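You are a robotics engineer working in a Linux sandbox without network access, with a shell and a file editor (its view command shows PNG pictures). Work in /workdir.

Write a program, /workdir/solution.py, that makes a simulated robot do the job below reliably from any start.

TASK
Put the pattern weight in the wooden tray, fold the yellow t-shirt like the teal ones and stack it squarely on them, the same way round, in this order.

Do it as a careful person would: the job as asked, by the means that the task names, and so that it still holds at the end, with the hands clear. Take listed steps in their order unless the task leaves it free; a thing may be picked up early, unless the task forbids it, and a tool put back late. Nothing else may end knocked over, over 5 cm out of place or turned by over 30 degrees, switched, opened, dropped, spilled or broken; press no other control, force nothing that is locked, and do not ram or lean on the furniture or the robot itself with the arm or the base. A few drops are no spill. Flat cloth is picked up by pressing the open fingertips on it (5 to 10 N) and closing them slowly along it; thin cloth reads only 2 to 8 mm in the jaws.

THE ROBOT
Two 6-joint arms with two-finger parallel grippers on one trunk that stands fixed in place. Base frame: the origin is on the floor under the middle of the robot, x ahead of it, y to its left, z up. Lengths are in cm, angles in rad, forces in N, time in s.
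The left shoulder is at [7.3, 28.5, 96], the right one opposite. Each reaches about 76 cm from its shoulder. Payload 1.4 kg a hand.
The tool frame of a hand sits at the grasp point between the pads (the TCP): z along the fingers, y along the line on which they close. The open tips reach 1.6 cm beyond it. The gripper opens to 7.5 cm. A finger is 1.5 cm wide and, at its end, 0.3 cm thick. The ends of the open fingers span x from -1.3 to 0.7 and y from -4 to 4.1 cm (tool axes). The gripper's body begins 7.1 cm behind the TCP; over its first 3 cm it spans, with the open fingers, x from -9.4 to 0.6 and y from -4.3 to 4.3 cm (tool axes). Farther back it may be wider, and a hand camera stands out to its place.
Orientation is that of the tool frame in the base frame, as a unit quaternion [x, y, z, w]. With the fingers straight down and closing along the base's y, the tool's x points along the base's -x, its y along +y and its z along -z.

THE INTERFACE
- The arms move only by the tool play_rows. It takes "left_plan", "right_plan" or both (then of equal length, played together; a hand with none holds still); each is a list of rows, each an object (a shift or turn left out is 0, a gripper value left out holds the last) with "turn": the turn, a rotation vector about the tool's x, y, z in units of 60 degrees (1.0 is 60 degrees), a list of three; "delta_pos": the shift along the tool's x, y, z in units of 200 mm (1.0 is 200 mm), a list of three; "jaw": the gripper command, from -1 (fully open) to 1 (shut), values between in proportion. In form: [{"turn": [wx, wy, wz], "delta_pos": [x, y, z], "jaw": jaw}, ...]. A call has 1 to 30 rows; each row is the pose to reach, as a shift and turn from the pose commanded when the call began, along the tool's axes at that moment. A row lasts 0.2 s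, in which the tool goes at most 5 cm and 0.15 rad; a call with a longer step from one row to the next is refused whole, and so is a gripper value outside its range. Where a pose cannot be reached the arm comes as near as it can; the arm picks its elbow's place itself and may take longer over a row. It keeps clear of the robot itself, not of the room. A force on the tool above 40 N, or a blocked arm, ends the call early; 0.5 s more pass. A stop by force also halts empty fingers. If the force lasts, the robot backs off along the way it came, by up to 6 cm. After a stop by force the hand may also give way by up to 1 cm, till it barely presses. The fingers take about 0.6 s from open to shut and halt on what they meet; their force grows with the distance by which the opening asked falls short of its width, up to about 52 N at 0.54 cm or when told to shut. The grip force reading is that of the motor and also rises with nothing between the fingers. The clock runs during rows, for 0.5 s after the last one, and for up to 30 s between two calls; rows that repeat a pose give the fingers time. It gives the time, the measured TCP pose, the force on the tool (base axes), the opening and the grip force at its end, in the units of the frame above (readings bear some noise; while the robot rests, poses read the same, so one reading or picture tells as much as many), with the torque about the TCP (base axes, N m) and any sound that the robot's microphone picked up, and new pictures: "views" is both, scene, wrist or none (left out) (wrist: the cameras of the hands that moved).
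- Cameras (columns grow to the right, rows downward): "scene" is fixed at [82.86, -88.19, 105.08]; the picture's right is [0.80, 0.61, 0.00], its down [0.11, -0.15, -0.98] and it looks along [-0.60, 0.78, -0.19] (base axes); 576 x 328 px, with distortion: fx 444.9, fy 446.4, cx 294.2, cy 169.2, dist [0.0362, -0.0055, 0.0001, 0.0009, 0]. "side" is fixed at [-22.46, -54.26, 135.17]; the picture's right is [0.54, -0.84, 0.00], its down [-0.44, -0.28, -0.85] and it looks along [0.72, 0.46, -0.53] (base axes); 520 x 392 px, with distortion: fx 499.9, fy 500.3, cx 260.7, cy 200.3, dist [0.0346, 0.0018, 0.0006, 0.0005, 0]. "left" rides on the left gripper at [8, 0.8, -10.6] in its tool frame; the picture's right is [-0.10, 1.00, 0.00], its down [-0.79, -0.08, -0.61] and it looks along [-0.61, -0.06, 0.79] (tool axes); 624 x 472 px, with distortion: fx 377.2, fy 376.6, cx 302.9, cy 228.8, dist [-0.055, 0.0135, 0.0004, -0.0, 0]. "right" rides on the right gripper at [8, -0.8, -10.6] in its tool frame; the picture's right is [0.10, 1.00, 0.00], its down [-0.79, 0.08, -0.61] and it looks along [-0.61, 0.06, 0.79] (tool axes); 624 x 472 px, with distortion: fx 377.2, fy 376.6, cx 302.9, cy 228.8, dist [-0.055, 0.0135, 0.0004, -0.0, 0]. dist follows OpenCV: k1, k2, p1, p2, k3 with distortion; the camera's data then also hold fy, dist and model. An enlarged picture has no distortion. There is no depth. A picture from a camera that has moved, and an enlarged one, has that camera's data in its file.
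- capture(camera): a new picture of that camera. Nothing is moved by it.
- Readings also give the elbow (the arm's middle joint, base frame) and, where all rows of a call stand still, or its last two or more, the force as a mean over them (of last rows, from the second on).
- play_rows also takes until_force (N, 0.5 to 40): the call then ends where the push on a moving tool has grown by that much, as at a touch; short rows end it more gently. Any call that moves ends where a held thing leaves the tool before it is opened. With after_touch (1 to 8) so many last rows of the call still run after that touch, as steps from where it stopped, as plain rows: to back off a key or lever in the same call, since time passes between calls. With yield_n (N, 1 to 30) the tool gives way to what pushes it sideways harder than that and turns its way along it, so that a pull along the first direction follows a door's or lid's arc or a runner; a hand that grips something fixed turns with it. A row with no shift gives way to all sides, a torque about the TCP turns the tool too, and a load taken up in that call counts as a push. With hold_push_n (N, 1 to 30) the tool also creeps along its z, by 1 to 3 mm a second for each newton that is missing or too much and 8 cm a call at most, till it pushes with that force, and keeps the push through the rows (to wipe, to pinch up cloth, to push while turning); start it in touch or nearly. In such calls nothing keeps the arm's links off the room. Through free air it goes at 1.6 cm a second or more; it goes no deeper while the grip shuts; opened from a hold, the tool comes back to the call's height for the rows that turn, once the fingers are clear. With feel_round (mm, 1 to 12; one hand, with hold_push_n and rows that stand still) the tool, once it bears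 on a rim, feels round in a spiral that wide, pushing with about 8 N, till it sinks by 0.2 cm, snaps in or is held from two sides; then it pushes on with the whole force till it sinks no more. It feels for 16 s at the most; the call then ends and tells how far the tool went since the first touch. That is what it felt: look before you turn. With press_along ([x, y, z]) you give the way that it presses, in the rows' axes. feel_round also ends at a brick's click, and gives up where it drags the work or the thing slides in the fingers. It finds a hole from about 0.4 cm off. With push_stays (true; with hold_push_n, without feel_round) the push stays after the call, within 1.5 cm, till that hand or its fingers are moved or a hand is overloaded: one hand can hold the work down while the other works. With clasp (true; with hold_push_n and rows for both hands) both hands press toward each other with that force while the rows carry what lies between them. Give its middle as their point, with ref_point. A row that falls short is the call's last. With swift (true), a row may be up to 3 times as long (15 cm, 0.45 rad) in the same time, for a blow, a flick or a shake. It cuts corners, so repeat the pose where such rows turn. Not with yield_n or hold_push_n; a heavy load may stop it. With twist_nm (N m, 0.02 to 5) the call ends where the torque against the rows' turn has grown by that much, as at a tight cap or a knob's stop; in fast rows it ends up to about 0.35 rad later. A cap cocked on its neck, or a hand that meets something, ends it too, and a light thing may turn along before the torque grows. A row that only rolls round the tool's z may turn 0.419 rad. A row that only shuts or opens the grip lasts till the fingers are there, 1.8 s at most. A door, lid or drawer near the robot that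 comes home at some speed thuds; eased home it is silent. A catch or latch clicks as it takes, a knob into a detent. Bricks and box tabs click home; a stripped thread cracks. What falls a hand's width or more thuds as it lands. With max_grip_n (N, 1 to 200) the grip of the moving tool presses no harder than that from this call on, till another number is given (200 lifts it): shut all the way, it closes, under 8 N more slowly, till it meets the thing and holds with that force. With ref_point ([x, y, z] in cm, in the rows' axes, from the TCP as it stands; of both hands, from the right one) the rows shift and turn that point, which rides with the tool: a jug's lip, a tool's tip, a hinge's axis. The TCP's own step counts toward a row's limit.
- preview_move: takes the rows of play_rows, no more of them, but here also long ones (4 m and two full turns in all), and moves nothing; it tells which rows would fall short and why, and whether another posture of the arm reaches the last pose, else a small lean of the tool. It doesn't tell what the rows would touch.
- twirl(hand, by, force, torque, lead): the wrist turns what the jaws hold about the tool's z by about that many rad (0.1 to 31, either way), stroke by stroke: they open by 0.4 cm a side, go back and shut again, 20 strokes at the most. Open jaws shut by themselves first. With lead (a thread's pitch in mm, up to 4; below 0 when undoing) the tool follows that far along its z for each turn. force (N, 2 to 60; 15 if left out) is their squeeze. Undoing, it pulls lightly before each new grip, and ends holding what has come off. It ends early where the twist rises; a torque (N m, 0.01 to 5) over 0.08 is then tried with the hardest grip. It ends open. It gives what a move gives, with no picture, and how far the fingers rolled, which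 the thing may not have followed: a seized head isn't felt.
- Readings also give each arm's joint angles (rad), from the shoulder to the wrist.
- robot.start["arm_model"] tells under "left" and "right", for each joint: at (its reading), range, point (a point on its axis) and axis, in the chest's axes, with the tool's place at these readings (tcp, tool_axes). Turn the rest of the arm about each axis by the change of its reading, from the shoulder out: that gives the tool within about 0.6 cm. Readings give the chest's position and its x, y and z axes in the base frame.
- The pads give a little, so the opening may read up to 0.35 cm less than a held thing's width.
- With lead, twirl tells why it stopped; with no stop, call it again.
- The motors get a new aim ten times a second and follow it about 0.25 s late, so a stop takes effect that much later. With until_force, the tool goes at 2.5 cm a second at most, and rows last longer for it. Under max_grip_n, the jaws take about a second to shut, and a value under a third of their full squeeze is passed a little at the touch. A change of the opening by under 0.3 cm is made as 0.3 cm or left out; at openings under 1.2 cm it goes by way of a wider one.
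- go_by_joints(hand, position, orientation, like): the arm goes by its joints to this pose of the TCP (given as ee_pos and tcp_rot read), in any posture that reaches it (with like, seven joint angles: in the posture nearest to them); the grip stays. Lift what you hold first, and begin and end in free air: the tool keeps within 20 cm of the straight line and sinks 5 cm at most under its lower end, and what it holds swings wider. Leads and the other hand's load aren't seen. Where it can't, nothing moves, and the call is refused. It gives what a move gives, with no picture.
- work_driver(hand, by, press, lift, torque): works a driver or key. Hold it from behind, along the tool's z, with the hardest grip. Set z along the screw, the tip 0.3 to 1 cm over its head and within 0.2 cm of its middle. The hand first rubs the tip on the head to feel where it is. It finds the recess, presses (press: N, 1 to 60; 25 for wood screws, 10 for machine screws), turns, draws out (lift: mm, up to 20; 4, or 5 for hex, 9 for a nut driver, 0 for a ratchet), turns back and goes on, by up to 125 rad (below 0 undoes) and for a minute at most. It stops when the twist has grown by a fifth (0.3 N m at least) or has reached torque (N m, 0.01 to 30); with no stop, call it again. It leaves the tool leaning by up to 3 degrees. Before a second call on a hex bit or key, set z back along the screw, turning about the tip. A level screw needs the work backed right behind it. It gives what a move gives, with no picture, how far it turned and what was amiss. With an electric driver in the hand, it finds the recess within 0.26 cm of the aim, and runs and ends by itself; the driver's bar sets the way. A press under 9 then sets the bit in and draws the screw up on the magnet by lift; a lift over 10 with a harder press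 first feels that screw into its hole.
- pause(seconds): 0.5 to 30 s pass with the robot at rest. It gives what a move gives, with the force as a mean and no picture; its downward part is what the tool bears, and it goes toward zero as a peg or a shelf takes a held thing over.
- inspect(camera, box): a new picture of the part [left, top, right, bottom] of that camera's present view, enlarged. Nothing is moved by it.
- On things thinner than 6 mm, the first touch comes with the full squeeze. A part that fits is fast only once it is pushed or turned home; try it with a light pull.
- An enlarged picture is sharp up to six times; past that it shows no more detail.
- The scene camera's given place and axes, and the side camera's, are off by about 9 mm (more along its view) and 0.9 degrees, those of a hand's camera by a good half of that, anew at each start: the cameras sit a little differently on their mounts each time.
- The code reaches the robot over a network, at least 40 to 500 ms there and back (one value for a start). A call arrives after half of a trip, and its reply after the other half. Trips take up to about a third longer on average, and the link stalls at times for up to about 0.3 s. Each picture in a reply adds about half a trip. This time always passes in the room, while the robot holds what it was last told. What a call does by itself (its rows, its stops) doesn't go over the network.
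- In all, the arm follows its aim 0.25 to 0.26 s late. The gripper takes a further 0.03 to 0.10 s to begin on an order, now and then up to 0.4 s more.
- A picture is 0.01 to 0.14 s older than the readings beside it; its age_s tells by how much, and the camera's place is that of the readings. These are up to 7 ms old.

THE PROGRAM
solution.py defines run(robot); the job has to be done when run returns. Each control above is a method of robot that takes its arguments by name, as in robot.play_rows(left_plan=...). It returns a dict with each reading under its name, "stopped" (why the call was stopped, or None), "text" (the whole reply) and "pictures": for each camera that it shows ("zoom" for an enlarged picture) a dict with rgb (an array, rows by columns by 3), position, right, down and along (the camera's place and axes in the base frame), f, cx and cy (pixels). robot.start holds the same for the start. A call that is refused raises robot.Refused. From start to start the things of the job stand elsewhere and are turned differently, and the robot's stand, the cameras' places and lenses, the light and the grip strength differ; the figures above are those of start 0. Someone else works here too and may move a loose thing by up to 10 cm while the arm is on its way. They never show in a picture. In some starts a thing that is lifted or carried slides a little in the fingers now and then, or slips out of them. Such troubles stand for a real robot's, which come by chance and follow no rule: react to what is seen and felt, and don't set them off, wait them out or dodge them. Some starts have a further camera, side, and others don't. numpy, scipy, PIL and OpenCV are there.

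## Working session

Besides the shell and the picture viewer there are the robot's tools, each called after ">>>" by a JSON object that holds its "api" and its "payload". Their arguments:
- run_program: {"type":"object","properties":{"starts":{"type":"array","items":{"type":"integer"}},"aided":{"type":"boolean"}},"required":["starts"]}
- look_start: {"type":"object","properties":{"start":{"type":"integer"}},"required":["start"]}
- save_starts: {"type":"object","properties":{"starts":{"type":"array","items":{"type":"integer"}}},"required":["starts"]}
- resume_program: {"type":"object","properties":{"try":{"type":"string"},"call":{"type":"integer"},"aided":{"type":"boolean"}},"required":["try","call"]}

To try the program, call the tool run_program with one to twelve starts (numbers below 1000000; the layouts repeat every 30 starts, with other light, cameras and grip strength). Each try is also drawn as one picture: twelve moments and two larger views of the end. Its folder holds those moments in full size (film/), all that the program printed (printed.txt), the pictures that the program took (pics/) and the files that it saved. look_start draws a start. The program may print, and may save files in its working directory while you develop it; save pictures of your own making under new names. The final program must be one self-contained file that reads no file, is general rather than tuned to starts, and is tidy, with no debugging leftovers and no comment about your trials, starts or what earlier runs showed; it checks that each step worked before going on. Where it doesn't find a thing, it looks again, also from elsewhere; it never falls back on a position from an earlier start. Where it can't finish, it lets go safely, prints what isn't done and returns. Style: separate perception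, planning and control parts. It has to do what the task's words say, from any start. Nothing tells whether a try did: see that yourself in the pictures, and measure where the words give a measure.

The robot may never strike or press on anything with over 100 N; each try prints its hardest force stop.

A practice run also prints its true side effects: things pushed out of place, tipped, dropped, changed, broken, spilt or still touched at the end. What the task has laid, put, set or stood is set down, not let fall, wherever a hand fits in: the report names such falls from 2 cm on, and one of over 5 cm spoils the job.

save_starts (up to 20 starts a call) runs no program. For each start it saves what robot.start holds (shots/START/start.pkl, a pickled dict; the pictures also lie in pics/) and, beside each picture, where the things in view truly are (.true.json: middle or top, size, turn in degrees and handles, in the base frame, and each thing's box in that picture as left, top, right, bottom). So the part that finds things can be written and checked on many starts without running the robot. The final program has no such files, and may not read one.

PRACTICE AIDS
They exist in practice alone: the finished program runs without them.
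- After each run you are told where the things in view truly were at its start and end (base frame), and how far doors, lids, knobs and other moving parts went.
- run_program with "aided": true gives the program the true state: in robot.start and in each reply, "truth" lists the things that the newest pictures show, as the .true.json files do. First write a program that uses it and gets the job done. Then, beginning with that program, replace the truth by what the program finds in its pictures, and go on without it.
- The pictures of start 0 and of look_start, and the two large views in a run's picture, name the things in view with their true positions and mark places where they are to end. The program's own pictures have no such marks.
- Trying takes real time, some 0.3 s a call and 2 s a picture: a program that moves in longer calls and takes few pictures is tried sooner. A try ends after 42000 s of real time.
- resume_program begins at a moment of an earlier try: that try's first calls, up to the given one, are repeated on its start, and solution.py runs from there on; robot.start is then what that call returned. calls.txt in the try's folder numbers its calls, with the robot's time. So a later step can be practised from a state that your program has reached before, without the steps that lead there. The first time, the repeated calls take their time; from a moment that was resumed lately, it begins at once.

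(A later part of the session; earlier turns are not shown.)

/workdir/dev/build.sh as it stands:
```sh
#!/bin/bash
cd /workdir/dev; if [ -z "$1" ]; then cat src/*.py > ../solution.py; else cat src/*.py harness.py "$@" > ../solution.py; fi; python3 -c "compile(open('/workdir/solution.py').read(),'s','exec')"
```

>>> {"api": "run_program", "payload": {"starts": [334,331], "aided": true}}

```text
start 334: the program crashed; ended at 327 s after 130 calls; force stops 0; side effects: ct pile was pushed out of place; ct tee is still touched; picture: runs/055_start334/film.png
truly, at the start (base frame, cm): pattern weight middle [56.9, 30.9, 75.8], turned -5.0 degrees; wooden tray top [15.9, 47.7, 74.5], turned 135.0 degrees; yellow t-shirt middle [35.7, 31.7, 76.4], its own corners (two of the hem, then the upper outer ends) [[33.0, 31.0, 74.2], [27.2, 29.0, 74.3], [27.2, 31.2, 74.4], [42.1, 34.9, 74.1]], the middle of its top edge [25.0, 37.2, 74.2], 26% lying open; wooden tray middle [15.9, 47.7, 75.1], turned -45.0 degrees
truly, at the end (base frame, cm): pattern weight middle [15.7, 47.8, 76.3], turned 56.0 degrees; wooden tray top [15.2, 47.8, 74.5], turned 136.0 degrees; yellow t-shirt middle [21.9, 33.0, 101.9], its own corners (two of the hem, then the upper outer ends) [[27.5, 39.6, 114.7], [18.3, 22.2, 114.8], [16.8, 19.4, 86.4], [27.9, 41.3, 113.7]], the middle of its top edge [27.7, 35.4, 90.7], 20% lying open; wooden tray middle [15.2, 47.8, 75.1], turned -44.0 degrees
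le "solution.py", line 2578, in run
    part()
    ~~~~^^
  File "solution.py", line 2529, in run
    self.fold_and_stack()
    ~~~~~~~~~~~~~~~~~~~^^
  File "solution.py", line 2539, in fold_and_stack
    packet = self.fold()
  File "solution.py", line 2553, in fold
    return FoldStep(bench).run(spread.run())
                               ~~~~~~~~~~^^
  File "solution.py", line 2168, in run
    held, mishaps = self.lay_again(lie, held, mishaps // 2), 0
                    ~~~~~~~~~~~~~~^^^^^^^^^^^^^^^^^^^^^^^^^
  File "solution.py", line 2211, in lay_again
    self.push_out(self.take(poses))
    ~~~~~~~~~~~~~^^^^^^^^^^^^^^^^^^
  File "solution.py", line 2272, in push_out
    self.lay(span, first, last, drop)
    ~~~~~~~~^^^^^^^^^^^^^^^^^^^^^^^^^
  File "solution.py", line 2278, in lay
    self.hands.stretch(span, site, first, top)
    ~~~~~~~~~~~~~~~~~~^^^^^^^^^^^^^^^^^^^^^^^^
  File "solution.py", line 1850, in stretch
    self.carry([span.at(frame, along, height)], 20)
    ~~~~~~~~~~^^^^^^^^^^^^^^^^^^^^^^^^^^^^^^^^^^^^^
  File "solution.py", line 1835, in carry
    self.arms.glide(stations, speed, **options)
    ~~~~~~~~~~~~~~~^^^^^^^^^^^^^^^^^^^^^^^^^^^^
  File "solution.py", line 1752, in glide
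    self.follow(rows_through([self.poses(stations[0]), *stations], speed), [opening], **options)
    ~~~~~~~~~~~^^^^^^^^^^^^^^^^^^^^^^^^^^^^^^^^^^^^^^^^^^^^^^^^^^^^^^^^^^^^^^^^^^^^^^^^^^^^^^^^^
  File "solution.py", line 1747, in follow
    self.play({hand: [self.reach.joints(hand, poses[hand]) for poses in track] for hand in rows[0]}, openings, **options)
    ~~~~~~~~~^^^^^^^^^^^^^^^^^^^^^^^^^^^^^^^^^^^^^^^^^^^^^^^^^^^^^^^^^^^^^^^^^^^^^^^^^^^^^^^^^^^^^^^^^^^^^^^^^^^^^^^^^^^^
  File "solution.py", line 1693, in play
    self.send(rows[first:first + 30], {key: value for key, value in options.items() if last or key != 'views'})
    ~~~~~~~~~^^^^^^^^^^^^^^^^^^^^^^^^^^^^^^^^^^^^^^^^^^^^^^^^^^^^^^^^^^^^^^^^^^^^^^^^^^^^^^^^^^^^^^^^^^^^^^^^^^
  File "solution.py", line 2617, in send
    DEV.moved = list(rows[0][0]); _send(self, rows, options)
                                  ~~~~~^^^^^^^^^^^^^^^^^^^^^
  File "solution.py", line 1705, in send
    self.take(self.robot.play_rows(**plans, swift=True, **options))
    ~~~~~~~~~^^^^^^^^^^^^^^^^^^^^^^^^^^^^^^^^^^^^^^^^^^^^^^^^^^^^^^
  File "solution.py", line 2744, in tk
    if time.time() - DEV.t0 > 840: raise TimeoutError('real cap')
                                   ^^^^^^^^^^^^^^^^^^^^^^^^^^^^^^
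TimeoutError: real cap

start 331: the program crashed; ended at 341 s after 126 calls; force stops 0; side effects: ct tee is still touched; picture: runs/055_start331/film.png
truly, at the start (base frame, cm): pattern weight middle [47.6, -24.8, 75.8], turned -86.0 degrees; wooden tray top [45.0, 17.5, 74.5], turned 90.0 degrees; yellow t-shirt middle [48.0, -8.1, 76.4], its own corners (two of the hem, then the upper outer ends) [[45.7, -6.5, 74.2], [40.4, -3.3, 74.3], [42.2, -1.9, 74.4], [54.6, -10.9, 74.1]], the middle of its top edge [45.3, 3.6, 74.2], 27% lying open; wooden tray middle [45.0, 17.5, 75.1], turned -90.0 degrees
truly, at the end (base frame, cm): pattern weight middle [44.6, 17.6, 76.3], turned -10.0 degrees; wooden tray top [45.0, 17.5, 74.5], turned 90.0 degrees; yellow t-shirt middle [46.6, -10.3, 74.6], its own corners (two of the hem, then the upper outer ends) [[63.4, 4.8, 75.0], [65.7, -16.4, 74.4], [44.2, -25.0, 74.1], [37.6, 2.4, 74.1]], the middle of its top edge [29.5, -14.2, 74.2], 84% lying open; wooden tray middle [45.0, 17.5, 75.1], turned -90.0 degrees; beeswax middle [79.0, 22.0, 75.1], turned 90.0 degrees; folded teal t-shirt middle [58.4, -57.7, 75.0], turned -107.0 degrees; folded teal t-shirt middle [58.0, -58.0, 77.0], turned -104.0 degrees
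, line 2748, in run
    _run(robot)
    ~~~~^^^^^^^
  File "solution.py", line 2578, in run
    part()
    ~~~~^^
  File "solution.py", line 2529, in run
    self.fold_and_stack()
    ~~~~~~~~~~~~~~~~~~~^^
  File "solution.py", line 2539, in fold_and_stack
    packet = self.fold()
  File "solution.py", line 2553, in fold
    return FoldStep(bench).run(spread.run())
                               ~~~~~~~~~~^^
  File "solution.py", line 2168, in run
    held, mishaps = self.lay_again(lie, held, mishaps // 2), 0
                    ~~~~~~~~~~~~~~^^^^^^^^^^^^^^^^^^^^^^^^^
  File "solution.py", line 2211, in lay_again
    self.push_out(self.take(poses))
    ~~~~~~~~~~~~~^^^^^^^^^^^^^^^^^^
  File "solution.py", line 2272, in push_out
    self.lay(span, first, last, drop)
    ~~~~~~~~^^^^^^^^^^^^^^^^^^^^^^^^^
  File "solution.py", line 2280, in lay
    self.hands.carry([span.at(site, along, height) for along, height in path], 25, settle=1)
    ~~~~~~~~~~~~~~~~^^^^^^^^^^^^^^^^^^^^^^^^^^^^^^^^^^^^^^^^^^^^^^^^^^^^^^^^^^^^^^^^^^^^^^^^
  File "solution.py", line 1835, in carry
    self.arms.glide(stations, speed, **options)
    ~~~~~~~~~~~~~~~^^^^^^^^^^^^^^^^^^^^^^^^^^^^
  File "solution.py", line 1752, in glide
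    self.follow(rows_through([self.poses(stations[0]), *stations], speed), [opening], **options)
    ~~~~~~~~~~~^^^^^^^^^^^^^^^^^^^^^^^^^^^^^^^^^^^^^^^^^^^^^^^^^^^^^^^^^^^^^^^^^^^^^^^^^^^^^^^^^
  File "solution.py", line 1747, in follow
    self.play({hand: [self.reach.joints(hand, poses[hand]) for poses in track] for hand in rows[0]}, openings, **options)
    ~~~~~~~~~^^^^^^^^^^^^^^^^^^^^^^^^^^^^^^^^^^^^^^^^^^^^^^^^^^^^^^^^^^^^^^^^^^^^^^^^^^^^^^^^^^^^^^^^^^^^^^^^^^^^^^^^^^^^
  File "solution.py", line 1693, in play
    self.send(rows[first:first + 30], {key: value for key, value in options.items() if last or key != 'views'})
    ~~~~~~~~~^^^^^^^^^^^^^^^^^^^^^^^^^^^^^^^^^^^^^^^^^^^^^^^^^^^^^^^^^^^^^^^^^^^^^^^^^^^^^^^^^^^^^^^^^^^^^^^^^^
  File "solution.py", line 2617, in send
    DEV.moved = list(rows[0][0]); _send(self, rows, options)
                                  ~~~~~^^^^^^^^^^^^^^^^^^^^^
  File "solution.py", line 1705, in send
    self.take(self.robot.play_rows(**plans, swift=True, **options))
    ~~~~~~~~~^^^^^^^^^^^^^^^^^^^^^^^^^^^^^^^^^^^^^^^^^^^^^^^^^^^^^^
  File "solution.py", line 2744, in tk
    if time.time() - DEV.t0 > 840: raise TimeoutError('real cap')
                                   ^^^^^^^^^^^^^^^^^^^^^^^^^^^^^^
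TimeoutError: real cap
```

```bash
cd /workdir/dev; ./build.sh; md5sum ../solution.py; grep -c -E "DEV|harness|pickle|truth|open\(" ../solution.py; awk 'length>132' ../solution.py | wc -l; cd ../runs; for d in 055_*; do echo == $d; grep -v -E "^[0-9]+ t[0-9]" $d/log.txt | cut -c1-150 | head -30; done
```

```text
c87d069695f1e3675c713b2268106718  ../solution.py
0
0
== 055_start331
friction [[0.41, 0.96, 0.75, 0.51, 0.91, 0.4], [0.35, 0.8, 0.81, 0.66, 0.83, 0.49]] options 3204
weight [ 47.7 -23.7] [47.6, -24.8, 75.8] tray Box(frame=Frame(origin=array([44.8, 18. ]), angle=np.float64(3.1523501123872215)), size=array([19. , 11.
SITE [ 27. -12.] 10 table [23.2  0.4] 1 [(array([44.7, 18. ]), 1, array([18.7, 11.7])), (array([ 58.9, -56.6]), 167, array([18.7, 17. ]))]
CHART ch01_run call 60
LOOK (0.27, 7.0) -19 area 295
PINCH {'r': (array([ 59., -11.]), array([49, 34,  0])), 'l': (array([43.7,  2.2]), array([32, 34,  0]))}
CHART ch02_hand_ call 72
LOOK (0.21, 6.2) -22 area 239
PINCH {'r': (array([35. , -4.5]), array([58, 29,  0])), 'l': (array([53.7, -6.5]), array([-57,  26,   0]))}
CHART ch03_run call 88
LOOK (0.57, 5.9) -315 area 644
PINCH {'l': (array([53.6,  0.1]), array([14, 19,  1])), 'r': (array([ 58.9, -22.3]), array([13, 12,  0]))}
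CHART ch04_run call 104
LOOK (0.9, 2.7) -911 area 1060
LIE False [65.6 -5.1] 191 91 1.0 cr 0.065 nk 0.005 [array([28.8, 20.2]), array([28.8, 20.6])]
PINCH {'l': (array([31.6, -0.2]), array([8, 0, 0])), 'r': (array([ 34.7, -21.5]), array([8, 0, 0]))}
CHART ch05_run call 120
LOOK (0.87, 2.7) -720 area 1011
PINCH {'l': (array([59.5,  6.2]), array([ 5, 23,  1])), 'r': (array([ 63.3, -17.2]), array([ 9, 24,  0]))}
== 055_start334
friction [[0.38, 1.13, 0.79, 0.36, 0.84, 0.61], [0.3, 0.93, 1.03, 0.51, 0.79, 0.62]] options 4204
weight [55.3 30. ] [56.9, 30.9, 75.8] tray Box(frame=Frame(origin=array([16.7, 48.7]), angle=np.float64(0.7732179588695501)), size=array([14.9, 12.6])
SITE [29. 27.] -30 table [16.5 15.7] 44 [(array([14.6, 47.3]), 45, array([19. , 12.1])), (array([67.2,  2.1]), 78, array([18.3, 18.2]))]
PLAN [66.9  2.2] 77 miss 9.4 [('rDRAW', 2.25, 0.0, 14.0)] 1
PILE [ 70.  -11.2] 79 [18.6 18.5] t(71.6 -11.1 81) 0(71.4 -10.9 78)
CHART ch01_run call 70
LOOK (0.26, 7.0) -19 area 298
PINCH {'l': (array([39. , 25.1]), array([-9,  0,  0]))}
CHART ch02_run call 86
LOOK (0.19, 8.9) -5 area 211
PINCH {'l': (array([51.5, 23.7]), array([-33,  23,   0])), 'r': (array([36.1, 18.7]), array([70, 29,  0]))}
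CHART ch03_run call 106
LOOK (0.37, 4.9) -102 area 426
PINCH {'l': (array([39.2, 32.9]), array([12,  0,  0])), 'r': (array([44.2, 10.2]), array([13, 16,  0]))}
CHART ch04_run call 124
LOOK (0.51, 3.3) -297 area 574
PINCH {'l': (array([57.2, 33.6]), array([-3,  7,  0])), 'r': (array([56.2, 13.3]), array([14, 44, -1]))}
```

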